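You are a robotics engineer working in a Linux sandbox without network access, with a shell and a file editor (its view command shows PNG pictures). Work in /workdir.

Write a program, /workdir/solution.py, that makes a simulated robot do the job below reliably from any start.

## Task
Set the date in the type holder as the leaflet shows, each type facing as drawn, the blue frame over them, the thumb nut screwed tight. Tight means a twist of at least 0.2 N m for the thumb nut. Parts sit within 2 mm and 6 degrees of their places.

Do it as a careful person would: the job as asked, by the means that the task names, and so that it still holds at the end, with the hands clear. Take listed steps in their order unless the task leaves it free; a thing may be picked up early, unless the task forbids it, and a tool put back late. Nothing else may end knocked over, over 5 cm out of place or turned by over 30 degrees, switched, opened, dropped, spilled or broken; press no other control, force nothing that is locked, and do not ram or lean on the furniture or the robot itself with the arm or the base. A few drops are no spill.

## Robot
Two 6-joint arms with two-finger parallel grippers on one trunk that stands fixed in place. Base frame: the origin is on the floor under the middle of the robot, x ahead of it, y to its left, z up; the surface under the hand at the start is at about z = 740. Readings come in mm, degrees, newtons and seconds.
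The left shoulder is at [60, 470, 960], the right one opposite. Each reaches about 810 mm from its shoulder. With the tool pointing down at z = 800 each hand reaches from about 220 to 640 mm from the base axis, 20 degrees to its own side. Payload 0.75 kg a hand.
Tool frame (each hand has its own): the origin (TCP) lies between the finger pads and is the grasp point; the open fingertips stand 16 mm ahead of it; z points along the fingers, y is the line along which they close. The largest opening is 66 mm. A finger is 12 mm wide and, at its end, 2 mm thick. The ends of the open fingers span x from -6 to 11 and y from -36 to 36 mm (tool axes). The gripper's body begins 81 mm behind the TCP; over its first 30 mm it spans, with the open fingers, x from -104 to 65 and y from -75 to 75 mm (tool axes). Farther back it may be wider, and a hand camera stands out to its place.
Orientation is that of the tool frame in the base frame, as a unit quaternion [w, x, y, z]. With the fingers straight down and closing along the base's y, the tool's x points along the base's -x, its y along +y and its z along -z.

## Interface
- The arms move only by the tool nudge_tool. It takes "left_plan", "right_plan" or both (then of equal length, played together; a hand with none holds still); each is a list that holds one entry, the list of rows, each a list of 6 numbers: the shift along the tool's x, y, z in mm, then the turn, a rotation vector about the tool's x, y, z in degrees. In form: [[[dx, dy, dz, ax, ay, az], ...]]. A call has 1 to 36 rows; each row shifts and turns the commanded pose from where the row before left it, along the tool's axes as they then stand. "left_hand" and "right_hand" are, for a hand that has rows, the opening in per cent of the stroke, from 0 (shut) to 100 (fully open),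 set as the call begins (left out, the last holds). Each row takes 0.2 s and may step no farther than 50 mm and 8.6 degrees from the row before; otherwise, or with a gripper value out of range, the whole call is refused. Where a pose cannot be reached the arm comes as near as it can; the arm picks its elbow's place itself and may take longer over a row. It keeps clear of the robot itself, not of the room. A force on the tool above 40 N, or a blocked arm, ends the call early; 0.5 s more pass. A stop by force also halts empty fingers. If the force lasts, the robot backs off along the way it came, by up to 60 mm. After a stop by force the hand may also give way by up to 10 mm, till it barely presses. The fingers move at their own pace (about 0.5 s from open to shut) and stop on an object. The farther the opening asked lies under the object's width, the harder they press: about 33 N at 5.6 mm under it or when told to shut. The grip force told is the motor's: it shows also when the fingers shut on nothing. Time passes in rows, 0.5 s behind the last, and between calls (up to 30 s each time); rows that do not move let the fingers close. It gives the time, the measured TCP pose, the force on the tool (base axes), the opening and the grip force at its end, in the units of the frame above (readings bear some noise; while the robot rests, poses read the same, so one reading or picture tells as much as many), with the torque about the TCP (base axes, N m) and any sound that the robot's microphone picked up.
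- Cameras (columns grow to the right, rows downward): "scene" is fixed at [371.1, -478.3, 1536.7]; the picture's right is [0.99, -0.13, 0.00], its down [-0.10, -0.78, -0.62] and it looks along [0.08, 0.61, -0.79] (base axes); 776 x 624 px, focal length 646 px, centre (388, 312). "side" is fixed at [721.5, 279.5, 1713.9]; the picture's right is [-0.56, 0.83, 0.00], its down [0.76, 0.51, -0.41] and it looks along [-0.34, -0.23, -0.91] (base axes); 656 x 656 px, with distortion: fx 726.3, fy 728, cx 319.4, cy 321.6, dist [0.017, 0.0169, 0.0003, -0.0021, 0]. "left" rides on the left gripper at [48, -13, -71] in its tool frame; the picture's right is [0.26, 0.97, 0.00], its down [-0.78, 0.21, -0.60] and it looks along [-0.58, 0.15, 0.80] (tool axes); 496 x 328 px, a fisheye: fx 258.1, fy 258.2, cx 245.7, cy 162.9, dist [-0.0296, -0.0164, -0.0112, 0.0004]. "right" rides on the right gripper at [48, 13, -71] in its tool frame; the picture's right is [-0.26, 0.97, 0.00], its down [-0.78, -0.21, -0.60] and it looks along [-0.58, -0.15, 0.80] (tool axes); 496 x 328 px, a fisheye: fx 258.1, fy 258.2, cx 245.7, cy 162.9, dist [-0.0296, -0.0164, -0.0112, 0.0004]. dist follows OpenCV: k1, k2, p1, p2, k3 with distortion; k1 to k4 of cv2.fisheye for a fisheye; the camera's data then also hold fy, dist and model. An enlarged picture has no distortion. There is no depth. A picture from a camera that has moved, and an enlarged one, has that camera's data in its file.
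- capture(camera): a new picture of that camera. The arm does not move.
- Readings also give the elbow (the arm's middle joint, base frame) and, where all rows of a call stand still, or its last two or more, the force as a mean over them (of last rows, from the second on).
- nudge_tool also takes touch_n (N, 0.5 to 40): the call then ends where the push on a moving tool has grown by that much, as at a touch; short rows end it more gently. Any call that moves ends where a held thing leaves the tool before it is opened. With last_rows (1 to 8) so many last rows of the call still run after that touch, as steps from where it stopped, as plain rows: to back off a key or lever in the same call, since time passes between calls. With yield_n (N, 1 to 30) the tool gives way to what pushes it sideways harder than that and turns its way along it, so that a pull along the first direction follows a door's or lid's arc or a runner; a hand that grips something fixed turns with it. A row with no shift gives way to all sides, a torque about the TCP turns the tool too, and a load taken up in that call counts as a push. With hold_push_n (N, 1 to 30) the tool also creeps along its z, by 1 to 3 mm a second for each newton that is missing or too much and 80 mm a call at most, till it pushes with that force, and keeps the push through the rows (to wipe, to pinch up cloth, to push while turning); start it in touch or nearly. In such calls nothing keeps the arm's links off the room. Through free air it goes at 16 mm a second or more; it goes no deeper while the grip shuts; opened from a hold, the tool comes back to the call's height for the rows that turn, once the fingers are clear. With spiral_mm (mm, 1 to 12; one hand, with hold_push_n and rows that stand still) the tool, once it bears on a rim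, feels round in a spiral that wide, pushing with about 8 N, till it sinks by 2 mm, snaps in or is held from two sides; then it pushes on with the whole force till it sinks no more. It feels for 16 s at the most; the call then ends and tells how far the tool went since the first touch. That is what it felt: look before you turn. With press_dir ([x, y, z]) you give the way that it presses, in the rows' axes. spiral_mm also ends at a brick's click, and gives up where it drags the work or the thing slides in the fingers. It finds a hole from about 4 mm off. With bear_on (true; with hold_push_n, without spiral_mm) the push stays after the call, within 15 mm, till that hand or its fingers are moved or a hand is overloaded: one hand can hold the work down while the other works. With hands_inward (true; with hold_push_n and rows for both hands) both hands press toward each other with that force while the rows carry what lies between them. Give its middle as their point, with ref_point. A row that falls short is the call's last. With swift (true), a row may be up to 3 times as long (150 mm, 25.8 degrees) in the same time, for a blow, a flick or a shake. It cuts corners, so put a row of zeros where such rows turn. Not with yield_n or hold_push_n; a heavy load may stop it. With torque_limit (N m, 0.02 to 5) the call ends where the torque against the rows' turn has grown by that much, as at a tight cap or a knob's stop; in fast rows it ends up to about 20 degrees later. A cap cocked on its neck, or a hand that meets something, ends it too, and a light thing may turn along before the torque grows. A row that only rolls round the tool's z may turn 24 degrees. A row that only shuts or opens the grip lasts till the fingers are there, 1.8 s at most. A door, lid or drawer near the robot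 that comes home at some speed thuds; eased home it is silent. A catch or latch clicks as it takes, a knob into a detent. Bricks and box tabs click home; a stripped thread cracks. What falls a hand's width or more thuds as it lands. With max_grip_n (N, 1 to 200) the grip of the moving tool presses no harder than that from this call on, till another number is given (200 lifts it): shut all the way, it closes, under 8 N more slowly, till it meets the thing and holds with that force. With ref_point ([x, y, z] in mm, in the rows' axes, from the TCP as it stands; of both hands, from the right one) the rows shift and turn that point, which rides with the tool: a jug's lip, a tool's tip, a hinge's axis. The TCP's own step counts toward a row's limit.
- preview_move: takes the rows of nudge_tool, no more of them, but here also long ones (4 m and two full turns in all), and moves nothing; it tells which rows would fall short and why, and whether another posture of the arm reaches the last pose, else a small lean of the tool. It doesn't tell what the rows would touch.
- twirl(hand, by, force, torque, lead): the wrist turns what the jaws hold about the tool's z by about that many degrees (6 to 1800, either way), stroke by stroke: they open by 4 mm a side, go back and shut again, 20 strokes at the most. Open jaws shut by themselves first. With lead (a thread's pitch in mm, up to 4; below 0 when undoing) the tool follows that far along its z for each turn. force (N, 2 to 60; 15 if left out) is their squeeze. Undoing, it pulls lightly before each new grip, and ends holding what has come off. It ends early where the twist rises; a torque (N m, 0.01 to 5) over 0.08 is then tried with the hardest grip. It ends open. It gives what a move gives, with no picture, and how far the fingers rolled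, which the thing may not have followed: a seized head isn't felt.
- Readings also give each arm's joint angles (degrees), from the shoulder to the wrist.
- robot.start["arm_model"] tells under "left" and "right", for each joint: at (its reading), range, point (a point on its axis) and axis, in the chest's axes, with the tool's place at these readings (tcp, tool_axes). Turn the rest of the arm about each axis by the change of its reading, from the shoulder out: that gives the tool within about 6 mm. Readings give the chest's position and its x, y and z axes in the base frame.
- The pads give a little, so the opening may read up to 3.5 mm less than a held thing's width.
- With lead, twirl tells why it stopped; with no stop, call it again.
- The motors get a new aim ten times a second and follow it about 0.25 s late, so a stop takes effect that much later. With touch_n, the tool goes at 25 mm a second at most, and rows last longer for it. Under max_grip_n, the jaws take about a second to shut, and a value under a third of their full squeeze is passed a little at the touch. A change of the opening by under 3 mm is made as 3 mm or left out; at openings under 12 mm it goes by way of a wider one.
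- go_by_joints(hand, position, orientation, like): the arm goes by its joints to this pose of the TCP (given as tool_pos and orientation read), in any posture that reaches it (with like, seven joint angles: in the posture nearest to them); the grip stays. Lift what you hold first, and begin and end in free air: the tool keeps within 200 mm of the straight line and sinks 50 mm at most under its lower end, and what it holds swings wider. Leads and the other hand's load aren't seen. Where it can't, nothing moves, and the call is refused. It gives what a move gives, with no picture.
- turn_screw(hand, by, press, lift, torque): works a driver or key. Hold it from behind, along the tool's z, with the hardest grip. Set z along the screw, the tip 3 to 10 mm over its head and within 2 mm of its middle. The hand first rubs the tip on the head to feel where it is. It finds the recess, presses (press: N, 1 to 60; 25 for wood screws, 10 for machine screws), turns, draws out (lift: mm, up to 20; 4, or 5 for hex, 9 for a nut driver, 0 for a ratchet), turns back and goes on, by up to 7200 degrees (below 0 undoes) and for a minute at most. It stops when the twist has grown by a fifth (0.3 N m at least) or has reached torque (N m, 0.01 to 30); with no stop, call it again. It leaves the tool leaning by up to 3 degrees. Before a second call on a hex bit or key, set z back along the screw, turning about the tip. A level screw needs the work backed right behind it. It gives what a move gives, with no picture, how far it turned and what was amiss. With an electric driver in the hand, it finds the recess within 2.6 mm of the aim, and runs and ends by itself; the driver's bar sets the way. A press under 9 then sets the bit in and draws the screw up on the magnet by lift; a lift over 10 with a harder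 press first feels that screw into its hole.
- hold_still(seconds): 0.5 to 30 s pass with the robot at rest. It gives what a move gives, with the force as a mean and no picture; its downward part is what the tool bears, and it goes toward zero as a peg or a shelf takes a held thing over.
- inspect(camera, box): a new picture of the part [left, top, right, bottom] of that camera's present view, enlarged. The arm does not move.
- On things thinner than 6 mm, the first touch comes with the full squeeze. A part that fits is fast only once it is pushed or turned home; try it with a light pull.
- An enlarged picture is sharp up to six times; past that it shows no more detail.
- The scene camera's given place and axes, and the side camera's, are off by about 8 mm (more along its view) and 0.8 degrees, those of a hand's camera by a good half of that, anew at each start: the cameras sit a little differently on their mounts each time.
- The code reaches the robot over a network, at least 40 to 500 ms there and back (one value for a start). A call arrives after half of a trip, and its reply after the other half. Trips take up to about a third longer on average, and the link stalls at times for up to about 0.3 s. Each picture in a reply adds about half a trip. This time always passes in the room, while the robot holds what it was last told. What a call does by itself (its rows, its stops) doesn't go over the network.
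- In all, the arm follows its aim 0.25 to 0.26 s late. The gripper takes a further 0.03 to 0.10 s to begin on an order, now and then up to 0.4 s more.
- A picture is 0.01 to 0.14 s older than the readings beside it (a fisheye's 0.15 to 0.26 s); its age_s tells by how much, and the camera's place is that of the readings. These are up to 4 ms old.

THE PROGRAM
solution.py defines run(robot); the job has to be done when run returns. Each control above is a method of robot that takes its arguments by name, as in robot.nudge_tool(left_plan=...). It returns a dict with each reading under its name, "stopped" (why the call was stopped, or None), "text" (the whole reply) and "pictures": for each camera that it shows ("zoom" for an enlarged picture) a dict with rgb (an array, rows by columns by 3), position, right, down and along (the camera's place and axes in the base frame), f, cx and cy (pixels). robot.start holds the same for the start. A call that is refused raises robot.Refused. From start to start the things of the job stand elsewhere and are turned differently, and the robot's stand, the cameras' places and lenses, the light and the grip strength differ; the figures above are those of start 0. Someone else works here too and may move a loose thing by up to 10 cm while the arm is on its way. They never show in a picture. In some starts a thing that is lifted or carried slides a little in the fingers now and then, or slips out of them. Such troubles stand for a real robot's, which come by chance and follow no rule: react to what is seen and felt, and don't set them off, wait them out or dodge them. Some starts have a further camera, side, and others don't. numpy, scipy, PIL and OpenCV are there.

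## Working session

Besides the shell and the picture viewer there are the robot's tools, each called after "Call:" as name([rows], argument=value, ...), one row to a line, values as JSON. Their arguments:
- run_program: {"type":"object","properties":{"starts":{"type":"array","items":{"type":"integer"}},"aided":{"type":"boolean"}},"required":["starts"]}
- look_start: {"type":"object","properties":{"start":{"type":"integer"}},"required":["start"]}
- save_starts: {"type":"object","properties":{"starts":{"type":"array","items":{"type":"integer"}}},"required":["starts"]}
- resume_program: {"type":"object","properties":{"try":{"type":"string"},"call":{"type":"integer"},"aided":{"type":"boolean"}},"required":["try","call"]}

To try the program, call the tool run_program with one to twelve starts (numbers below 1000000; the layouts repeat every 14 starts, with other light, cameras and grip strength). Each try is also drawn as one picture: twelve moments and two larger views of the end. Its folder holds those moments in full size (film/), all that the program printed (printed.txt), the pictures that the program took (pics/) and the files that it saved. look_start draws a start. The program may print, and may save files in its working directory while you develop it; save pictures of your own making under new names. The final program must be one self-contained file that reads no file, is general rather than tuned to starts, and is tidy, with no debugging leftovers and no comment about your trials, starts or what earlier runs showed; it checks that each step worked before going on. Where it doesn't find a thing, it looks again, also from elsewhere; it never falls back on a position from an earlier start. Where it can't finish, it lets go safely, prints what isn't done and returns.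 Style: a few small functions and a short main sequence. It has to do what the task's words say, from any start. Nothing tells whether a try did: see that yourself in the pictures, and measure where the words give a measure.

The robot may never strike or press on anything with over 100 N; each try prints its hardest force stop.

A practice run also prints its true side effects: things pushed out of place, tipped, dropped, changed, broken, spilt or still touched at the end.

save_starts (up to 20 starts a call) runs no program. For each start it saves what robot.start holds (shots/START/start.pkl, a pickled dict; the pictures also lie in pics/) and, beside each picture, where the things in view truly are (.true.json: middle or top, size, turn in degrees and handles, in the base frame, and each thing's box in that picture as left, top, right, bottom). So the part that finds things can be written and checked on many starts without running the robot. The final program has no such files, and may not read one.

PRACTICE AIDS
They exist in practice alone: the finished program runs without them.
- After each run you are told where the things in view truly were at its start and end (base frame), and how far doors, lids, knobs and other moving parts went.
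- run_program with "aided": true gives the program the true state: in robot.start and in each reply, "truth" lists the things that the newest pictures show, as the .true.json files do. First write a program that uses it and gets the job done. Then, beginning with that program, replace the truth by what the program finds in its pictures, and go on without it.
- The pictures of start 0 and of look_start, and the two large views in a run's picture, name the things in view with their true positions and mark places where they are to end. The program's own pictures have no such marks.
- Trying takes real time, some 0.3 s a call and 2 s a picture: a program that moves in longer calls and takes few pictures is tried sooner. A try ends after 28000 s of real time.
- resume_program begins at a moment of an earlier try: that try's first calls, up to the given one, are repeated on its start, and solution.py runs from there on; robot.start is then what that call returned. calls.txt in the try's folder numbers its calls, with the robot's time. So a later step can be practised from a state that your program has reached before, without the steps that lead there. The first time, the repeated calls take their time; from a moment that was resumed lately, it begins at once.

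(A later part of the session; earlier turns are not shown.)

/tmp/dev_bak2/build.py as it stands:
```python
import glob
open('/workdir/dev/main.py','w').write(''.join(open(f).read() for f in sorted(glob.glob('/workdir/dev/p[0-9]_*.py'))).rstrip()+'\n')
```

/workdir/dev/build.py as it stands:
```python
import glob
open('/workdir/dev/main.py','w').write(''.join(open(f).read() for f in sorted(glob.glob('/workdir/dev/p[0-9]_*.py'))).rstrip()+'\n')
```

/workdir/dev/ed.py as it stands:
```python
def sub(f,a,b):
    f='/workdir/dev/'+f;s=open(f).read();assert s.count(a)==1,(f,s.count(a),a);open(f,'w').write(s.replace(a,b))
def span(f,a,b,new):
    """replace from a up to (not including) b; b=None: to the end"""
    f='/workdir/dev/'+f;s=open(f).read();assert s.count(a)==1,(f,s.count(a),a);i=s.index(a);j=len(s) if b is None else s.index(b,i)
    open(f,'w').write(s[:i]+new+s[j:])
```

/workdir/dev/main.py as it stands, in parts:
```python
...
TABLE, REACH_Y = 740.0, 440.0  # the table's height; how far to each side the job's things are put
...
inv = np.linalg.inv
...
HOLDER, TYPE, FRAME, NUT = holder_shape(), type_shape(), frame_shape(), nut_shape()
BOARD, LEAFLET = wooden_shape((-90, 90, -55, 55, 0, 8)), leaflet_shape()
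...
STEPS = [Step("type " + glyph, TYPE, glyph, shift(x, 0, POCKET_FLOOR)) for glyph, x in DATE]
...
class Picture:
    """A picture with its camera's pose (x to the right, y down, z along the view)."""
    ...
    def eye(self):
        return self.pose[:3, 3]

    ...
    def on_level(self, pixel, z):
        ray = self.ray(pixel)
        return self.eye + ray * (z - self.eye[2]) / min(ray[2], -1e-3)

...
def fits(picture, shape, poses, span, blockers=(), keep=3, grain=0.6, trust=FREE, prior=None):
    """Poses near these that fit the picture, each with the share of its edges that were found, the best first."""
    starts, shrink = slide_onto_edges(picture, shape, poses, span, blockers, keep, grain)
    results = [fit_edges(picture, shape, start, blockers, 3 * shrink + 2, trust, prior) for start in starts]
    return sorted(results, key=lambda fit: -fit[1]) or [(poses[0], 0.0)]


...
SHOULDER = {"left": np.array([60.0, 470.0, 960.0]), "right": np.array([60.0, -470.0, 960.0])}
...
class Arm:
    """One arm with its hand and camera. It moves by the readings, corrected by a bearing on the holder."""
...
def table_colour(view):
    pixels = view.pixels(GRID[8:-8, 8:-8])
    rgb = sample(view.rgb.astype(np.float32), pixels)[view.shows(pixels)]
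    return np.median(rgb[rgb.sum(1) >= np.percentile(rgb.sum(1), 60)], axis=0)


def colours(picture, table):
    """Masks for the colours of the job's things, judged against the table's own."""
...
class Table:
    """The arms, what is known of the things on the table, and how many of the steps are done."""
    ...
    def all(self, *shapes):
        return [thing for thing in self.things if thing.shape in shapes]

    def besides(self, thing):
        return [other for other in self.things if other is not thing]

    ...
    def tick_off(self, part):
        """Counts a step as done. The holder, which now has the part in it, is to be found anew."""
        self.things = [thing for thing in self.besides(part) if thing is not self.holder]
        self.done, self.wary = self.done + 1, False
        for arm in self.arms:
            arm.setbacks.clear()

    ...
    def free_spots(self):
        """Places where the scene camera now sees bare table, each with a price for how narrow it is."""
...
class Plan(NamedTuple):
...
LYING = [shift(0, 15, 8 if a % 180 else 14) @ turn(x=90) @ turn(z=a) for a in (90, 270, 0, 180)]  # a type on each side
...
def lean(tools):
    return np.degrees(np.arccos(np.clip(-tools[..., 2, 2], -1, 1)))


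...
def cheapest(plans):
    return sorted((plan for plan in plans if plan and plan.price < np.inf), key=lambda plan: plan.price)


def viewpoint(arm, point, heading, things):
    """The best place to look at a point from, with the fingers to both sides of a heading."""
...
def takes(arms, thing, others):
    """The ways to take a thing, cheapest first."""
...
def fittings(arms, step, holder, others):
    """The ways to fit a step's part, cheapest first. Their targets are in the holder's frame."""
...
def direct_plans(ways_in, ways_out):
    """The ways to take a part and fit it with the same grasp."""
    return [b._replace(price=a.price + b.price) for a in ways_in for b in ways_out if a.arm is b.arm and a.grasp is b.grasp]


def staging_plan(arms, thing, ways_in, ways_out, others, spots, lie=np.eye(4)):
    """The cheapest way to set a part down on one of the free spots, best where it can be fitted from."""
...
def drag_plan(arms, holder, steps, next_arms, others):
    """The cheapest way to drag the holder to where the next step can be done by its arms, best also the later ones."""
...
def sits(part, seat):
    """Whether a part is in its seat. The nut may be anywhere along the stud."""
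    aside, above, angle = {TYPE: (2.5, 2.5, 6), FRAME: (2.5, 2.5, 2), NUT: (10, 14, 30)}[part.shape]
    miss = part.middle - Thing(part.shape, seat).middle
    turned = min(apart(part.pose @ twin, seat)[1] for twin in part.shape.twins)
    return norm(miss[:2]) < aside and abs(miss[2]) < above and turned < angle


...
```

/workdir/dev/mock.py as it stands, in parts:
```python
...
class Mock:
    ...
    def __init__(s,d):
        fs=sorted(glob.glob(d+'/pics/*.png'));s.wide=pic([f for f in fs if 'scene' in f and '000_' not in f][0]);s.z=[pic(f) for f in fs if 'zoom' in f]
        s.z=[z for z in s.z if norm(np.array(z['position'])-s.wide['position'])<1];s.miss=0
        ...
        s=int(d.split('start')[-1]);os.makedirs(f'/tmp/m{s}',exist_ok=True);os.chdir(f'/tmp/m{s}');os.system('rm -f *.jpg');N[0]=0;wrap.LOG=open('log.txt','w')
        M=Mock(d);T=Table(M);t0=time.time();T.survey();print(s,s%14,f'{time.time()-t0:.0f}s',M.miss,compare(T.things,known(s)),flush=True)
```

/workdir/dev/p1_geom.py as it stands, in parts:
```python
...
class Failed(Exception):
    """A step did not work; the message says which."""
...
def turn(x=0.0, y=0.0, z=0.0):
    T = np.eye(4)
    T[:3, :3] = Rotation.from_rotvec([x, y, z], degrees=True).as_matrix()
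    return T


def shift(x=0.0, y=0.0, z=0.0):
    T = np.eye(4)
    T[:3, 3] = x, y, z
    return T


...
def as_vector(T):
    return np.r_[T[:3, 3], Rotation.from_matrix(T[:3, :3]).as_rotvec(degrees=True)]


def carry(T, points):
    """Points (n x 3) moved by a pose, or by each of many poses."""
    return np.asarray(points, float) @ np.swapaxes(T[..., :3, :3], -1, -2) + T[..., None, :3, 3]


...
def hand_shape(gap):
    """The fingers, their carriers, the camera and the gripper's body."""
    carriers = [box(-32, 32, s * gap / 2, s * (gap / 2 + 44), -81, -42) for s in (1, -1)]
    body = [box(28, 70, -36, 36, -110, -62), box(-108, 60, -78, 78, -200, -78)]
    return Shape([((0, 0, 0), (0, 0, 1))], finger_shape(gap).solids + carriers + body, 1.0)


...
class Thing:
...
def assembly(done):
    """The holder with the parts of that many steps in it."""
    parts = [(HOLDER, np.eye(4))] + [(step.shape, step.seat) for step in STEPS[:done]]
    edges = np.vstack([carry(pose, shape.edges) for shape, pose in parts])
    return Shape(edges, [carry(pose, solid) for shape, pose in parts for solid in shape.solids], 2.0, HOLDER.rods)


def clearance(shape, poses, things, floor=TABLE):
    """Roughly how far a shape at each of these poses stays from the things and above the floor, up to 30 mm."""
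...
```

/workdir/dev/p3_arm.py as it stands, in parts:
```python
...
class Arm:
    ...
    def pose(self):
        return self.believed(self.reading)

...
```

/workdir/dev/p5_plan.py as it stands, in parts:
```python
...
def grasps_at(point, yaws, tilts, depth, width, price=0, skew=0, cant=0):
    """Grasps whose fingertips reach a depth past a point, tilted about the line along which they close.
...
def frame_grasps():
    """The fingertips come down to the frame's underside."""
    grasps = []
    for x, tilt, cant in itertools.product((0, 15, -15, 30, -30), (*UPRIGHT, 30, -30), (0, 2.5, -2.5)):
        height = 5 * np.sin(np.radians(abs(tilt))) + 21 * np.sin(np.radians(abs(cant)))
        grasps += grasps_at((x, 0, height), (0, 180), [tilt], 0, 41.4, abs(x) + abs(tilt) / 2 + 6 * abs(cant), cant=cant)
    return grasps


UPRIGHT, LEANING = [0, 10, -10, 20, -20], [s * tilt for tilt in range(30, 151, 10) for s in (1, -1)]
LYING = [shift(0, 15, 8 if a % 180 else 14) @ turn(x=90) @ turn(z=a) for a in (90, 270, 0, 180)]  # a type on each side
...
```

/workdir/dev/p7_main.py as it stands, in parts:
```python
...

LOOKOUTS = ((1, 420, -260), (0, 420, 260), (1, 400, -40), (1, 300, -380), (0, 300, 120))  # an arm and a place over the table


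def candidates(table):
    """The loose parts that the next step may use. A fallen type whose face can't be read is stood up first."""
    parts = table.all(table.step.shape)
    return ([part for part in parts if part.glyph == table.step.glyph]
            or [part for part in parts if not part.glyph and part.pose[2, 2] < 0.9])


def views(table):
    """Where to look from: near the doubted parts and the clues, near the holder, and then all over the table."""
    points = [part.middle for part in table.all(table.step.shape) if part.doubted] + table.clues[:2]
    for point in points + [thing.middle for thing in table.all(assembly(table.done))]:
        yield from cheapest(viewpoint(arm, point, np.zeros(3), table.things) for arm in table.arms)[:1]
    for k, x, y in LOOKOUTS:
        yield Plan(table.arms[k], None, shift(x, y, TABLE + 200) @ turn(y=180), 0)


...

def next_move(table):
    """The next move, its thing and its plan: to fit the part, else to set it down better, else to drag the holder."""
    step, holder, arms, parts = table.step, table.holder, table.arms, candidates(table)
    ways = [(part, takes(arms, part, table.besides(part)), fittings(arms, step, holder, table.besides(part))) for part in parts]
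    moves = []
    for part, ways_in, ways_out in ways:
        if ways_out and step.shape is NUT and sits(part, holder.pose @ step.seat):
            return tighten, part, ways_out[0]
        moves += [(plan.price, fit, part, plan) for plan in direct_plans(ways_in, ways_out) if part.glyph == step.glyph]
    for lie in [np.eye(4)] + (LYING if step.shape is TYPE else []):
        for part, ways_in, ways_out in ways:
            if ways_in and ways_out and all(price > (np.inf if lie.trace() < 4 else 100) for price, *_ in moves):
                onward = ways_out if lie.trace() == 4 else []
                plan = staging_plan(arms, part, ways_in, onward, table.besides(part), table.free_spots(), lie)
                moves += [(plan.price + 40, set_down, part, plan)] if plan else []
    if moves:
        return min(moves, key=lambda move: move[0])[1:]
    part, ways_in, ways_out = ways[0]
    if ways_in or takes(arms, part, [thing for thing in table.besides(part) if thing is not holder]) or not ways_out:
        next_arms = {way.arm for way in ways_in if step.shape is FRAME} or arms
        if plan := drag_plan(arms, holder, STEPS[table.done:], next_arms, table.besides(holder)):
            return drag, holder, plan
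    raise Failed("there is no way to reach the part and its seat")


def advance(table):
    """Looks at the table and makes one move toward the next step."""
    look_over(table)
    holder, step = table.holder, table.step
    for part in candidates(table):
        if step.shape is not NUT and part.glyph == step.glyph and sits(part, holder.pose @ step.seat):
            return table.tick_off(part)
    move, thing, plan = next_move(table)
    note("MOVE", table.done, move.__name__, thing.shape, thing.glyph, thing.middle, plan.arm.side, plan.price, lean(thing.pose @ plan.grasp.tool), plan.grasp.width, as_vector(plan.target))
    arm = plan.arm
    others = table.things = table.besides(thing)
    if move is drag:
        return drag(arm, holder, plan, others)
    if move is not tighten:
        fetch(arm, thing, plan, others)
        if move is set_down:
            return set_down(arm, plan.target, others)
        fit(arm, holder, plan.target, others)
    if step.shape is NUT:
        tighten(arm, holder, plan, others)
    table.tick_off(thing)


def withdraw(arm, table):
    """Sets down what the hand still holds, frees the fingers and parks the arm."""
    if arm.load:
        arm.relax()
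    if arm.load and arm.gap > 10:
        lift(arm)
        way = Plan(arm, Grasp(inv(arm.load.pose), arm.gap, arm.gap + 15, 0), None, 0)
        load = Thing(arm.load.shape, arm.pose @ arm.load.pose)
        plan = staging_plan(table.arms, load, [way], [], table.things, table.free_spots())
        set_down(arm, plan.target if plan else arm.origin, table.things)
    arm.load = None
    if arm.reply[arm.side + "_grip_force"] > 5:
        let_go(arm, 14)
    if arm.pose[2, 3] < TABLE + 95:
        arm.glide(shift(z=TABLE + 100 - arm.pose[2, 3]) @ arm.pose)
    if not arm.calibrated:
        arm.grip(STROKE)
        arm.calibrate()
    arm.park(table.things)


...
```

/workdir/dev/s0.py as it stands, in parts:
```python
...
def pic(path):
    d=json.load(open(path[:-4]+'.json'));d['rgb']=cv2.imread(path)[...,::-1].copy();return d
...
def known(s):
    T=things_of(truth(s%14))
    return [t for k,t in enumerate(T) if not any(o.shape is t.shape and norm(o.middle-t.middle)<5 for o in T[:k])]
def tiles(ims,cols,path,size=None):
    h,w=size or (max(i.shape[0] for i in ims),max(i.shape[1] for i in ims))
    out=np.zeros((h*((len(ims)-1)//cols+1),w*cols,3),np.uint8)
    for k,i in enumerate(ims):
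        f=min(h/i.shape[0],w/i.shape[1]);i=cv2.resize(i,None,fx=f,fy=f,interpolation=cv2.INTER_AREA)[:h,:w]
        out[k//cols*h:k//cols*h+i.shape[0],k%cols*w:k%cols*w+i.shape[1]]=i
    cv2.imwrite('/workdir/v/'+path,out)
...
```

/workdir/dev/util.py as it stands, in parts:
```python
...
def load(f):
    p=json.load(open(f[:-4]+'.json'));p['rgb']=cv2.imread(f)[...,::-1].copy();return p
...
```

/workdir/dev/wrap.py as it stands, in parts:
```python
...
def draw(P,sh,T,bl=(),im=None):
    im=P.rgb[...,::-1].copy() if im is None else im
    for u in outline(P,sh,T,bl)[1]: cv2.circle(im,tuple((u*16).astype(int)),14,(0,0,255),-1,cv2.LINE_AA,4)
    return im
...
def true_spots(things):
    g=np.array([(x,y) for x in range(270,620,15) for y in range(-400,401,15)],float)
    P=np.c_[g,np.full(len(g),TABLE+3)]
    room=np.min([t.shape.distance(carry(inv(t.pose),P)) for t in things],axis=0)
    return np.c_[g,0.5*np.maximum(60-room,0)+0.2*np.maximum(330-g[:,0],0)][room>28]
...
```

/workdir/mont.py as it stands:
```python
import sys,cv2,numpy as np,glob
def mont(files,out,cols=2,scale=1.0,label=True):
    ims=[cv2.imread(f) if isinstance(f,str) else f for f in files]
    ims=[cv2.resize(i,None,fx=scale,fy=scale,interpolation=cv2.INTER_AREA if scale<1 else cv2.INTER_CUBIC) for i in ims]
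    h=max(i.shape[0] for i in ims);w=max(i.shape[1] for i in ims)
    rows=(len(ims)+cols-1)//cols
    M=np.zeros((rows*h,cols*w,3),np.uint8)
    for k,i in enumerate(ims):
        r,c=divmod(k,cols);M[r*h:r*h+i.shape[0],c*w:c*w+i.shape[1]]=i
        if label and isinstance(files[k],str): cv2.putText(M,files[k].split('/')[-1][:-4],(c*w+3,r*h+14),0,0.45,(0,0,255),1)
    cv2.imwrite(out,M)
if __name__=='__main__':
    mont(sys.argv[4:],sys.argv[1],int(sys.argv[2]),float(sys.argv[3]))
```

```bash
cd /workdir/dev; python3 - <<'E'
from ed import *
f='p7_main.py'
sub(f,"LOOKOUTS = ((1, 420, -260), (0, 420, 260), (1, 400, -40), (1, 300, -380), (0, 300, 120))  # an arm and a place over the table\n\n\n","")
sub(f,'''    for k, x, y in LOOKOUTS:
        yield Plan(table.arms[k], None,''','''    for x, y in ((420, -260), (420, 260), (400, -40), (300, -380), (300, 120)):
        yield Plan(table.arms[y < 0], None,''')
span(f,'def next_move(','def advance(','''def stagings(table, part, ways_in, ways_out):
    """The ways to set a part down better, cheapest first: upright, or a type on a side if that can't be done at once."""
    others, spots = table.besides(part), table.free_spots()
    return (cheapest([staging_plan(table.arms, part, ways_in, ways_out, others, spots)])
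            or cheapest(staging_plan(table.arms, part, ways_in, [], others, spots, lie) for lie in LYING if part.shape is TYPE))


def next_move(table):
    """The next move, its thing and its plan: to fit the part, else to set it down better, else to drag the holder."""
    step, holder, arms, moves = table.step, table.holder, table.arms, []
    for part in candidates(table):
        ways_in, ways_out = takes(arms, part, table.besides(part)), fittings(arms, step, holder, table.besides(part))
        if ways_out and step.shape is NUT and sits(part, holder.pose @ step.seat):
            return tighten, part, ways_out[0]
        moves += [(plan.price, fit, part, plan) for plan in direct_plans(ways_in, ways_out) if part.glyph == step.glyph]
        if ways_in and ways_out and all(price > 100 for price, *_ in moves):
            moves += [(plan.price + 40, set_down, part, plan) for plan in stagings(table, part, ways_in, ways_out)]
    if moves:
        return min(moves, key=lambda move: move[0])[1:]
    if takes(arms, part, [thing for thing in table.besides(part) if thing is not holder]):
        next_arms = {way.arm for way in ways_in if step.shape is FRAME} or arms
        if plan := drag_plan(arms, holder, STEPS[table.done:], next_arms, table.besides(holder)):
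            return drag, holder, plan
    raise Failed("there is no way to reach the part and its seat")


''')
E
cat > t6.py <<'E'
from s0 import *
import sys,collections
LEAF=[(784,116,-76),(719,-41,-88),(790,10,-94.5),(755,-130,-94),(775,48,-82),(807,155,-108),(777,108,-86),(797,-29,-102),(782,60,-98),(746,25,-85),(744,49,-72),(858,-25,-77),(810,0,-97.5),(774,58,-94)]
def dummy(side,rng=None):
    a=Arm.__new__(Arm);a.side=side;a.twist=np.eye(4);a.offset=np.zeros(3);a.setbacks=collections.Counter()
    if rng is not None: a.twist=turn(*rng.normal(0,2.3,3));a.offset=rng.normal(0,4,3)
    return a
def world(s,rng=None):
    T=Table.__new__(Table);T.done=0;T.wary=False;T.arms=[dummy(k,rng) for k in SHOULDER]
    x,y,a=LEAF[s];T.things=known(s)+[Thing(LEAFLET,shift(x,y,TABLE)@turn(z=a))]
    T.all(HOLDER)[0].shape=assembly(0)
    def spots():
        g=true_spots(T.things);return g[((g[:,0]-270)%30==0)|((g[:,1]+400)%30==5)][::1]
    T.free_spots=spots
    return T
def play(T,upto=7):
    out=[];L=T.all(LEAFLET)
    for _ in range(25):
        if T.done==upto: break
        try: move,t,plan=next_move(T)
        except Failed: out.append(f'NOWAY{T.done}');break
        target=T.holder.pose@plan.target if move in(fit,tighten) else plan.target
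        tools=np.array([(t.pose if move is not tighten else target)@plan.grasp.tool,target@plan.grasp.tool])
        lf=clearance(hand_shape(40),tools,L,0).min()
        out.append(f"{t.glyph or fmt(t.shape)[:2]}{dict(fit='',set_down='~' if target[2,2]>.9 else '_',drag='DRAG',tighten='T')[move.__name__]}{plan.arm.side[0].upper()}{plan.price:.0f}/{lean(tools[0]):.0f}/{lean(tools[1]):.0f}"+(f'!{lf:.0f}' if lf<30 else ''))
        if move is drag: out[-1]+=str(as_vector(inv(t.pose)@plan.target)[[0,1,5]].round())
        if move in(drag,set_down): t.pose=plan.target
        else:
            h=T.holder;T.tick_off(t);T.things.append(Thing(assembly(T.done),h.pose))
    else: out.append('ENDLESS')
    return out
if __name__=='__main__':
  seed=int(os.environ.get('SEED',0))
  for s in (map(int,sys.argv[1:]) if sys.argv[1:] else range(14)):
    T=world(s,np.random.default_rng(seed*100+s) if seed else None);t0=time.time()
    v=[viewpoint(a,carry(T.holder.pose,[(0,0,20)])[0],T.holder.pose[:3,0],T.things) for a in T.arms]
    out=[f'V{p.price:.0f}/{lean(p.target):.0f}' if p else 'NOVIEW' for p in v]+play(T)
    print(s,f'{time.time()-t0:.0f}s',' '.join(out),flush=True)
E
python3 build.py; (./py t6.py > /tmp/a0.txt 2>&1 &  SEED=1 ./py t6.py > /tmp/a1.txt 2>&1; wait); cat /tmp/a0.txt; grep -c . /tmp/a1.txt; grep "NOWAY\|ENDLESS\|Error\|NOVIEW" /tmp/a1.txt
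```

```text
0 19s V27/0 V33/20 2R42/10/10 7L19/0/0 1~R32/10/10!29 1L15/0/0 2~R60/30/30 2L19/0/0 K~R8/0/0 KL5/0/0 FRL20/0/0 NU~L104/30/30 NUL23/0/0!19
1 19s V22/0 V45/40 2L24/0/0!11 7~R25/0/0 7L19/0/0 1~R26/0/0 1L15/0/0 2~R29/0/0 2L19/0/0 K~R72/50/50 KL5/0/0 FRL20/0/0 NU~L53/10/10 NUL16/0/0
2 10s V24/0 V36/40 2~R38/20/20 2L5/0/0 7~R37/0/0 7L20/0/0 1~L109/40/40 1L15/0/0 2~R33/0/0 2L31/10/10 KR39/20/20 FRL20/0/0 NUL18/0/0
3 19s V23/0 V54/40 2~R13/0/0 2L5/0/0 7~R33/10/10 7L19/0/0 1~R41/10/10!24 1L15/0/0 2~R30/0/0 2L19/0/0 K~R21/0/0 KL9/0/0!26 FRL20/0/0 NU~R67/20/20 NUL16/0/0
4 14s V26/0 V26/0 2R5/0/0 7~L50/40/40 7L19/0/0 1R22/0/0!23 2R28/0/0!23 KR13/0/0!23 FRL26/0/0!24 NU~L81/30/30 NUR12/0/0
5 10s V23/0 V35/40 2L5/0/0 7L44/10/10 1~L62/30/30 1L15/0/0 2~R47/30/30 2L19/0/0 K~R11/0/0 KL5/0/0 FRL20/0/0 shDRAGL4/0/0[-16. -30.   0.] NUL12/0/0
6 16s V24/0 V63/40 2~R30/20/20!27 2L5/0/0 7~R24/0/0 7L19/0/0 1L19/0/0 2~L46/40/40 2L19/0/0 KL25/0/0!11 FRL20/0/0 NU~L60/10/10 NUL23/0/0!19
7 9s V34/20 V27/0 2R5/0/0 7~L55/40/40 7R20/0/0 1~R47/40/40 1R15/0/0 2R19/0/0 K~R40/40/40 KR5/0/0 FRL73/20/20 NUL17/0/0
8 18s V25/0 V43/20 2~R35/20/20 2L5/0/0 7~R51/30/30!30 7L19/0/0 1L48/20/20 2~R33/0/0!29 2L23/0/0 K~R45/40/40 KL5/0/0 FRL20/0/0 NU~L68/20/20 NUL17/0/0
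9 15s V27/0 V43/20 2R26/0/0 7~R66/40/40!29 7R29/0/0 1R26/0/0 2~R46/20/20 2L22/0/0 KR23/0/0 FRL20/0/0 NU~L83/20/20 NUR24/0/0
10 10s V23/0 V64/40 2L5/0/0 7~R28/0/0 7L19/0/0 1~R21/0/0 1L15/0/0 2L44/10/10!17 K~R22/10/10 KL5/0/0 FRL20/0/0 NUL22/0/0!20
11 12s V36/40 V53/40 shDRAGL53/30/30[-170.   69.   12.] 2~R17/0/0 2L5/0/0 7~R26/0/0 7L19/0/0 1~R50/40/40 1L15/0/0 2~R161/50/50 2L19/0/0 K~R9/0/0 KL5/0/0 FRL23/0/0 NUL19/0/0
12 8s V27/0 V33/20 2~R27/20/20 2R5/0/0 7R20/0/0 1R28/10/10 2~L78/40/40 2L19/0/0 KR62/20/20 FRL60/20/20 NUL23/0/0!19
13 15s V45/40 V27/0 2R21/10/10 7~R57/30/30!26 7R31/10/10 1R15/0/0 2R19/0/0 KR32/0/0!11 shDRAGR21/0/0[-80.  85.  36.] FRL51/2/3 NUL17/0/0
14
```

```bash
cd /workdir/dev; python3 - <<'E'
from ed import *
sub('mock.py',"T=Table(M);","M.start=pickle.load(open(f'/workdir/shots/{s%14}/start.pkl','rb'));T=Table(M);")
E
(./py mock.py /workdir/runs/022_start{20,21,23,25,26,27} > /tmp/a0.txt 2>&1 & ./py mock.py /workdir/runs/022_start{29,31,32,33,37,43} > /tmp/a1.txt 2>&1; wait); cat /tmp/a0.txt /tmp/a1.txt
```

```text
Traceback (most recent call last):
  File "/workdir/dev/mock.py", line 21, in <module>
    M=Mock(d);M.start=pickle.load(open(f'/workdir/shots/{s%14}/start.pkl','rb'));T=Table(M);t0=time.time();T.survey();print(s,s%14,f'{time.time()-t0:.0f}s',M.miss,compare(T.things,known(s)),flush=True)
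                                                                                                           ~~~~~~~~^^
  File "/workdir/dev/main.py", line 929, in survey
    self.clues = self.search("scene", self.view)
                 ~~~~~~~~~~~^^^^^^^^^^^^^^^^^^^^
  File "/workdir/dev/main.py", line 954, in search
    picture = enlarge(self.robot, camera, view, point, norm(kind.shape.corners - kind.anchor).max() + 26)
  File "/workdir/dev/main.py", line 766, in enlarge
    return Picture(robot.inspect(camera=camera, box=corners)["pictures"]["zoom"], wide.pose)
                   ~~~~~~~~~~~~~^^^^^^^^^^^^^^^^^^^^^^^^^^^^
  File "/workdir/dev/mock.py", line 13, in inspect
    z=min(s.z,key=cost)
ValueError: min() iterable argument is empty
Traceback (most recent call last):
  File "/workdir/dev/mock.py", line 21, in <module>
    M=Mock(d);M.start=pickle.load(open(f'/workdir/shots/{s%14}/start.pkl','rb'));T=Table(M);t0=time.time();T.survey();print(s,s%14,f'{time.time()-t0:.0f}s',M.miss,compare(T.things,known(s)),flush=True)
                                                                                                           ~~~~~~~~^^
  File "/workdir/dev/main.py", line 929, in survey
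    self.clues = self.search("scene", self.view)
                 ~~~~~~~~~~~^^^^^^^^^^^^^^^^^^^^
  File "/workdir/dev/main.py", line 954, in search
    picture = enlarge(self.robot, camera, view, point, norm(kind.shape.corners - kind.anchor).max() + 26)
  File "/workdir/dev/main.py", line 766, in enlarge
    return Picture(robot.inspect(camera=camera, box=corners)["pictures"]["zoom"], wide.pose)
                   ~~~~~~~~~~~~~^^^^^^^^^^^^^^^^^^^^^^^^^^^^
  File "/workdir/dev/mock.py", line 13, in inspect
    z=min(s.z,key=cost)
ValueError: min() iterable argument is empty
```

```bash
cd /workdir/dev; for d in /workdir/runs/02[2-9]_start*; do echo $d $(ls $d/pics 2>/dev/null | wc -l) $(ls $d/pics | grep -c zoom); done; ls /workdir/runs/022_start20/pics | head -30; du -sh /workdir/runs; df -h /workdir | tail -1
```

```text
/workdir/runs/022_start20 12 0
/workdir/runs/022_start21 12 0
/workdir/runs/022_start23 12 0
/workdir/runs/022_start25 12 0
/workdir/runs/022_start26 12 0
/workdir/runs/022_start27 12 0
/workdir/runs/022_start29 12 0
/workdir/runs/022_start31 12 0
/workdir/runs/022_start32 12 0
/workdir/runs/022_start33 12 0
/workdir/runs/022_start37 12 0
/workdir/runs/022_start43 12 0
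/workdir/runs/023_start29 36 22
/workdir/runs/024_start20 830 614
/workdir/runs/024_start29 344 288
/workdir/runs/025_start20 18 0
/workdir/runs/026_start20 24 0
/workdir/runs/027_start20 20 0
/workdir/runs/028_start20 24 0
/workdir/runs/029_start42 116 96
/workdir/runs/029_start44 720 534
/workdir/runs/029_start46 236 204
/workdir/runs/029_start47 186 112
000_left.json
000_left.png
000_right.json
000_right.png
000_scene.json
000_scene.png
000_side.json
000_side.png
006_scene.json
006_scene.png
007_side.json
007_side.png
1.1G	/workdir/runs
/dev/vda        252G  3.6G   78G   5% /
```

```bash
cd /workdir/dev; (./py mock.py /workdir/runs/023_start29 /workdir/runs/024_start20 /workdir/runs/029_start42 > /tmp/a0.txt 2>&1 & ./py mock.py /workdir/runs/029_start{44,46,47} > /tmp/a1.txt 2>&1; wait); cat /tmp/a0.txt /tmp/a1.txt; cut -c1-120 /tmp/m44/log.txt; cat /workdir/solution.py
```

```text
29 1 11s 0 HOLDER:18/0/1 1=None:26/-6/90 K:MISSING 2:28/0/1 7:22/7/44 2:22/0/1 FRAME:16/0/1 NUT:18/0/1 5:22/0/0 REST:16/0/1 BOARD:24/0/0 3:24/0/1
20 6 13s 0 HOLDER:14/0/1 1:14/0/0 K:13/0/0 2:14/0/0 7:14/0/0 2:13/0/0 FRAME:MISSING NUT:14/0/0 5:14/0/0 BOARD:15/0/0 3=None:12/0/179 REST:MISSING
42 0 6s 0 HOLDER:12/0/1 1:15/0/0 K:12/0/0 2:15/0/1 7:14/0/0 2:10/0/0 FRAME:15/0/0 NUT:15/0/0 5:13/1/0 REST:15/0/0 BOARD:14/0/0 3:14/0/0
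44 2 13s 0 HOLDER:15/0/2 1:15/0/1 K:10/0/1 2:9/0/1 7:11/0/2 2:11/0/1 FRAME:MISSING NUT:21/3/19 5:10/1/1 BOARD:10/0/1 3:9/0/1
46 4 10s 0 HOLDER:20/0/0 1:17/0/0 K:18/0/0 2:16/0/1 7:20/0/1 2:19/0/1 FRAME:MISSING NUT:21/0/1 5:18/0/1 BOARD:17/0/0 3:17/0/1 REST:MISSING
47 5 6s 0 HOLDER:18/0/0 1:16/0/1 K:20/0/1 2:22/0/0 7:17/0/1 2:17/0/0 FRAME:15/0/0 NUT:19/0/1 REST:15/0/0 5:17/1/1 BOARD:17/0/1 3:17/0/1
 examine 1 LEAFLET 0.99 None [796.9  -1.9 746.6   0.   -0.5 -95.4]
 examine 2 shape 0.99 None [468.2  92.6 737.   -0.2  -0.4  30.1]
 examine 3 FRAME 0.60 None None
 examine 4 BOARD 0.85 None [ 515.8 -249.3  753.1    0.6   -1.    88.8]
 examine 5 TYPE 1.28 2 [ 682.4 -310.4  736.5   -0.5    0.5   81.9]
 examine 6 TYPE 1.24 3 [ 542.5 -242.9  742.4   -0.7   -0.6  -91. ]
 examine 7 TYPE 1.27 7 [ 525.9 -119.   734.4   -0.5    0.5  100.4]
 examine 8 TYPE 1.29 5 [ 485.6 -172.9  743.4   -0.3   -0.7  -91.4]
 examine 9 TYPE 1.25 2 [ 326.  -135.5  730.6   -1.    -0.5   -3.4]
 examine 10 TYPE 1.27 K [ 418.4 -167.7  730.9    0.6   -1.5 -170.1]
 examine 11 TYPE 1.20 1 [616.7  15.8 738.8   0.1  -0.2 -12.9]
 examine 12 NUT 0.60 None None
 examine 13 NUT 0.68 None [ 486.4  238.4  742.2   -3.1  -28.  -174. ]
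import sys;sys.path.insert(0,'/workdir/dev')
from wrap import *
def run(robot):
    main.run(Spy(robot))
```

```bash
cd /workdir; python3 mont.py v/a.png 3 0.55 /tmp/m44/o003_examine.jpg /tmp/m44/o012_examine.jpg /tmp/m44/o013_examine.jpg; grep "examine" runs/029_start44/log.txt | head -14 | cut -c1-120
```

```text
[9] examine 1 LEAFLET 0.99 None [796.9  -1.9 746.6   0.   -0.5 -95.4]
[10] examine 2 shape (0.99 0.99) None [468.2  92.6 737.   -0.2  -0.4  30.1]
[11] examine 3 FRAME (1.00 1.00) None [623.7 276.4 759.8  -1.5  -0.5  88.1]
[12] examine 4 BOARD (0.85 0.85) None [ 515.8 -249.3  753.1    0.6   -1.    88.8]
[13] examine 5 TYPE (0.98 1.28) 2 [ 682.4 -310.4  736.5   -0.5    0.5   81.9]
[14] examine 6 TYPE (0.94 1.24) 3 [ 542.5 -242.9  742.4   -0.7   -0.6  -91. ]
[15] examine 7 TYPE (0.97 1.27) 7 [ 525.9 -119.   734.4   -0.5    0.5  100.4]
[16] examine 8 TYPE (0.99 1.29) 5 [ 485.6 -172.9  743.4   -0.3   -0.7  -91.4]
[17] examine 9 TYPE (0.95 1.25) 2 [ 326.  -135.5  730.6   -1.    -0.5   -3.4]
[18] examine 10 TYPE (0.97 1.27) K [ 418.4 -167.7  730.9    0.6   -1.5 -170.1]
[19] examine 11 TYPE (0.90 1.20) 1 [616.7  15.8 738.8   0.1  -0.2 -12.9]
[20] examine 12 NUT (0.00 0.00) None None
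[21] examine 13 NUT (0.00 0.00) None None
[53] examine 18 TYPE (0.99 1.29) 2 [317.5 121.  730.6  -0.8   0.9 177.6]
```

View /workdir/v/a.png

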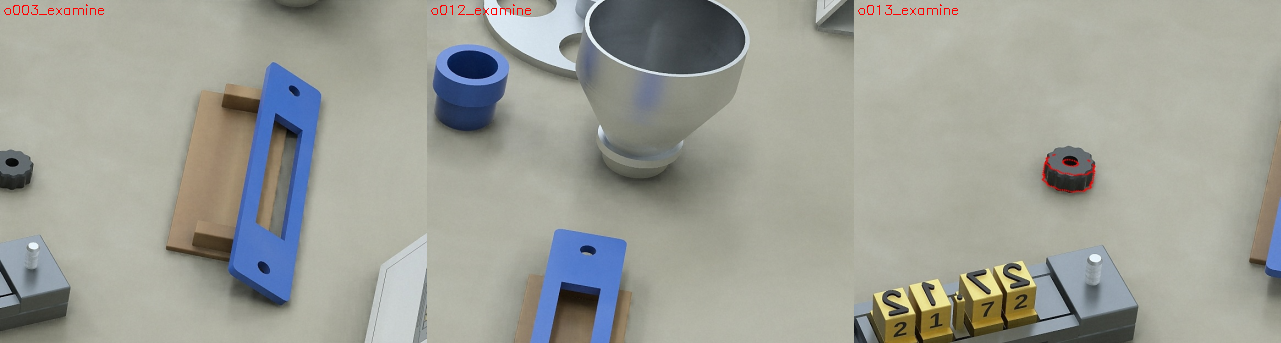

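```bash
cd /workdir/dev; python3 - <<'E'
from ed import *
sub('mock.py',"s.z=[pic(f) for f in fs if 'zoom' in f]","s.z=[pic(f) for f in fs if 'zoom' in f][:14]")
E
cat > /tmp/x1.py <<'E'
from s0 import *
d='/workdir/runs/029_start44'
o=cv2.imread('/tmp/m44/o003_examine.jpg');best=(1e9,None)
for f in glob.glob(d+'/pics/*zoom.png'):
    i=cv2.imread(f)
    if i.shape==o.shape: best=min(best,(np.abs(i[::4,::4].astype(int)-o[::4,::4]).mean(),f))
print(best);P=Picture(pic(best[1]))
W=Picture(pic(sorted(glob.glob(d+'/pics/*scene.png'))[1]));table=table_colour(W)
m=colours(P,table)['blue'];v,u=np.nonzero(m);point=P.on_level(np.array([u.mean(),v.mean()]),753);print(point)
k=KINDS[1];ims=[]
for ways in k.ways:
    t0=time.time();poses=shift(*point)@np.array(ways)
    r=fits(P,FRAME,poses,22,[],5+len(ways)//30);print(time.time()-t0,[(round(f,2),as_vector(p)[3:].round()) for p,f in r[:4]])
    ims.append(draw(P,FRAME,r[0][0]))
tiles(ims,2,'a.png')
E
./py /tmp/x1.py
```

```text
(np.float64(1.0118843069873997), '/workdir/runs/029_start44/pics/499_zoom.png')
[651.9 263.6 753. ]
0.3662300109863281 [(np.float64(0.53), array([-1., -5., 88.])), (np.float64(0.33), array([ 4.,  1., 90.])), (np.float64(0.28), array([-0., -2., 87.])), (np.float64(0.25), array([ 2., -0., 91.]))]
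1.5137407779693604 [(np.float64(1.0), array([21., 21., 86.])), (np.float64(0.86), array([15., 26., 84.])), (np.float64(0.8), array([26., 17., 88.])), (np.float64(0.63), array([-26., -27.,  85.]))]
```

View /workdir/v/a.png

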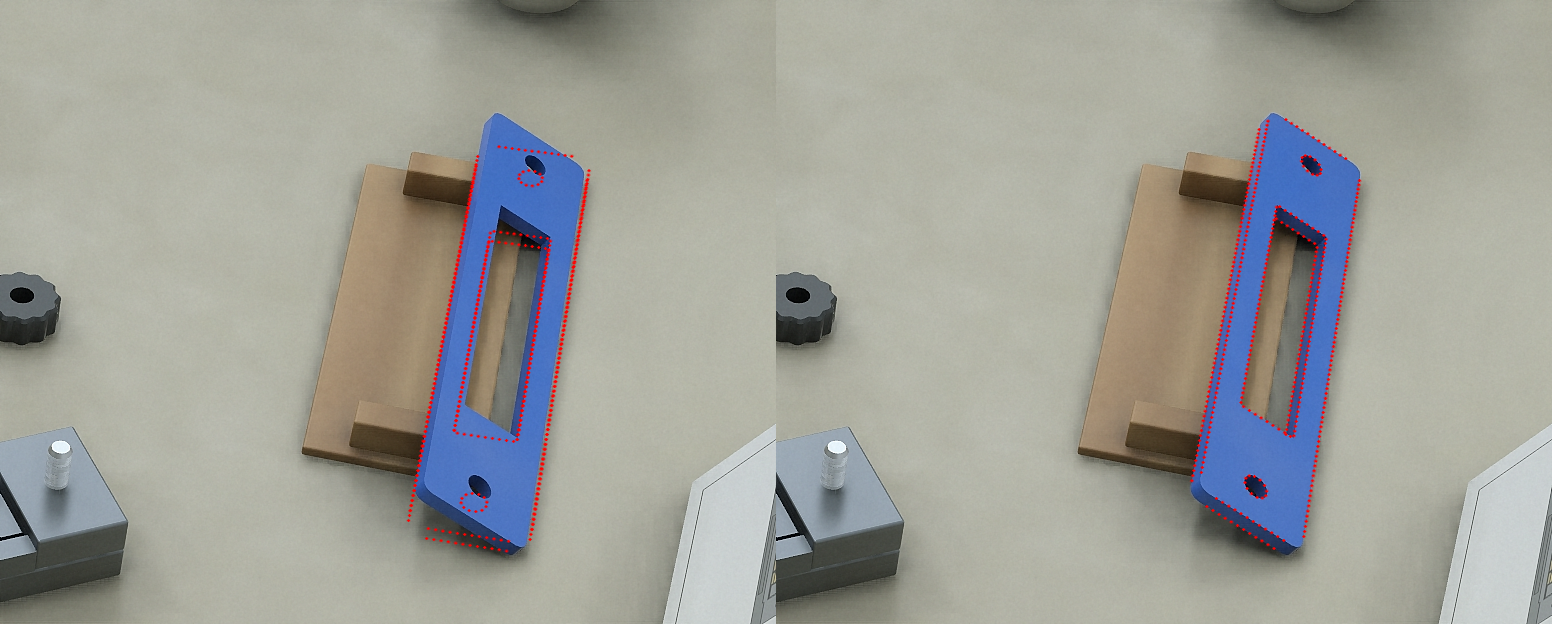

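```bash
cd /workdir/dev; python3 - <<'E'
from ed import *
sub('p5_plan.py','''    """The fingertips come down to the frame's underside."""
    grasps = []
''','''    """Across the frame, or by one bar if it lies askew. The fingertips come down to its underside."""
    grasps = []
''')
sub('p5_plan.py','''cant=cant)
    return grasps
''','''cant=cant)
    for x, y, tilt in itertools.product((0, 25, -25), (16, -16), (0, 15, -15, 30, -30)):
        grasps += grasps_at((x, y, 5 * np.sin(np.radians(abs(tilt)))), (0, 180), [tilt], 0, 9.5, 40 + abs(x) + abs(tilt) / 2)
    return grasps
''')
sub('p7_main.py','arm.gap > 10','arm.gap > 6')
E
python3 build.py; (./py mock.py /workdir/runs/024_start20 > /tmp/a0.txt 2>&1 & ./py mock.py /workdir/runs/029_start{44,46} > /tmp/a1.txt 2>&1; wait); cat /tmp/a0.txt /tmp/a1.txt
```

```text
20 6 8s 0 HOLDER:14/0/1 1:14/0/0 K:13/0/0 2:14/0/0 7:14/0/0 2:13/0/0 FRAME:15/0/0 NUT:14/0/0 5:14/0/0 BOARD:15/0/0 3=None:12/0/179 REST:15/0/0
44 2 9s 0 HOLDER:15/0/2 1:15/0/1 K:10/0/1 2:9/0/1 7:11/0/2 2:11/0/1 FRAME:21/0/1 NUT:21/3/18 5:10/1/1 BOARD:10/0/1 3:9/0/1 EXTRA RESTNone[624.2 280.7 743.8]
46 4 7s 0 HOLDER:20/0/0 1:17/0/0 K:18/0/0 2:16/0/1 7:20/0/1 2:19/0/1 FRAME:22/0/1 NUT:21/0/1 5:18/0/1 BOARD:18/0/0 3:17/0/1 REST:22/0/1
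```

Call:
run_program(starts=[57,53,55])

```text
start 57: the program ran to its end; ended at 1606 s after 862 calls; force stops 0; side effects: none; picture: runs/031_start57/film.png
truly, at the start (base frame, mm): type holder middle [341.0, 176.0, 761.0], turned 75.0 degrees; figure one type middle [517.0, -346.0, 748.0], turned 115.0 degrees; letter kay type middle [692.0, -298.0, 755.0], turned 157.0 degrees; figure two type middle [348.0, -372.0, 755.0], turned 0.0 degrees; figure seven type middle [435.0, -176.0, 760.0], turned -122.0 degrees; figure two type middle [291.0, -31.0, 755.0], turned -166.0 degrees; blue clamp frame middle [507.0, 304.0, 758.0], turned -86.0 degrees; thumb nut middle [540.0, 108.0, 746.0], turned -6.0 degrees; frame rest middle [507.0, 304.0, 748.0], turned -86.0 degrees; figure five type middle [481.0, -154.0, 763.0], turned -102.0 degrees; blue dosing cup middle [515.0, 470.0, 758.0], turned -90.0 degrees; blue dosing cup middle [440.0, 515.0, 758.0], turned -90.0 degrees; type board middle [496.0, -227.0, 744.0], turned -102.0 degrees; figure three type middle [524.0, -233.0, 763.0], turned -102.0 degrees; steel hopper middle [625.0, 450.0, 786.0], turned -90.0 degrees
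truly, at the end (base frame, mm): type holder middle [341.0, 176.0, 761.0], turned 75.0 degrees; figure one type middle [349.0, 206.0, 767.0], turned 74.0 degrees; letter kay type middle [692.0, -298.0, 755.0], turned 157.0 degrees; figure two type middle [361.0, 250.0, 767.0], turned 74.0 degrees; figure seven type middle [356.0, 232.0, 767.0], turned 76.0 degrees; figure two type middle [347.0, -69.0, 748.0], turned -97.0 degrees; blue clamp frame middle [507.0, 305.0, 758.0], turned -86.0 degrees; thumb nut middle [540.0, 108.0, 746.0], turned -6.0 degrees
Setback: a part is not where it was.
Setback: the left arm was stopped: stopped in row 9 (left hand): the held thing left the tool; the commanded pose is now the measured one.
Setback: a part has been moved.
Setback: the left arm was stopped: stopped in row 6 (left hand): the held thing left the tool; the commanded pose is now the measured one.
Setback: the left arm was stopped: stopped in row 6 (left hand): the held thing left the tool; the commanded pose is now the measured one.
Setback: the right arm was stopped: stopped in row 8 (right hand): the held thing left the tool; the commanded pose is now the measured one.
Setback: the fingers did not close on the part as planned.
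Not done: type 2, type K, frame, thumb nut

start 53: the program ran to its end; ended at 998 s after 540 calls; force stops 0; side effects: none; picture: runs/031_start53/film.png
truly, at the start (base frame, mm): type holder middle [560.0, 44.0, 761.0], turned -13.0 degrees; figure one type middle [614.0, -46.0, 755.0], turned 31.0 degrees; letter kay type middle [435.0, -98.0, 755.0], turned -99.0 degrees; figure two type middle [473.0, -401.0, 755.0], turned 85.0 degrees; figure seven type middle [415.0, -235.0, 755.0], turned 119.0 degrees; figure two type middle [762.0, -324.0, 755.0], turned 146.0 degrees; blue clamp frame middle [609.0, 291.0, 758.0], turned -108.0 degrees; thumb nut middle [414.0, 241.0, 746.0], turned 116.0 degrees; figure five type middle [576.0, -226.0, 763.0], turned -90.0 degrees; type board middle [605.0, -295.0, 744.0], turned -90.0 degrees; frame rest middle [609.0, 291.0, 748.0], turned -108.0 degrees; figure three type middle [634.0, -295.0, 763.0], turned -90.0 degrees
truly, at the end (base frame, mm): type holder middle [433.0, 154.0, 761.0], turned 7.0 degrees; figure one type middle [465.0, 158.0, 767.0], turned 7.0 degrees; letter kay type middle [421.0, 153.0, 767.0], turned 7.0 degrees; figure two type middle [510.0, 163.0, 767.0], turned 7.0 degrees; figure seven type middle [492.0, 161.0, 767.0], turned 7.0 degrees; figure two type middle [446.0, 156.0, 767.0], turned 7.0 degrees; blue clamp frame middle [466.0, 157.0, 768.0], turned -173.0 degrees; thumb nut middle [553.0, 168.0, 776.0], turned -39.0 degrees
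The date is set, the frame is on and the nut is tight.

start 55: the program ran to its end; ended at 1210 s after 534 calls; force stops 0; side effects: none; picture: runs/031_start55/film.png
truly, at the start (base frame, mm): type holder middle [441.0, -80.0, 761.0], turned 7.0 degrees; figure one type middle [487.0, -427.0, 755.0], turned -7.0 degrees; letter kay type middle [290.0, -452.0, 755.0], turned 126.0 degrees; figure two type middle [378.0, -166.0, 755.0], turned 11.0 degrees; figure seven type middle [620.0, -132.0, 755.0], turned -26.0 degrees; figure two type middle [462.0, -160.0, 755.0], turned -139.0 degrees; blue clamp frame middle [568.0, 164.0, 758.0], turned -118.0 degrees; thumb nut middle [448.0, 263.0, 746.0], turned -135.0 degrees; figure five type middle [476.0, -226.0, 763.0], turned -90.0 degrees; figure three type middle [534.0, -295.0, 763.0], turned -90.0 degrees; type board middle [505.0, -295.0, 744.0], turned -90.0 degrees; frame rest middle [568.0, 164.0, 748.0], turned -118.0 degrees
truly, at the end (base frame, mm): type holder middle [363.0, -1.0, 761.0], turned 37.0 degrees; figure one type middle [389.0, 18.0, 767.0], turned 37.0 degrees; letter kay type middle [354.0, -8.0, 767.0], turned 37.0 degrees; figure two type middle [425.0, 45.0, 767.0], turned 36.0 degrees; figure seven type middle [410.0, 34.0, 767.0], turned 36.0 degrees; figure two type middle [374.0, 7.0, 767.0], turned 37.0 degrees; blue clamp frame middle [389.0, 18.0, 768.0], turned -143.0 degrees; thumb nut middle [460.0, 71.0, 776.0], turned -158.0 degrees; figure five type middle [476.0, -226.0, 763.0], turned -90.0 degrees
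Setback: the part does not sit in its seat.
The date is set, the frame is on and the nut is tight.
```

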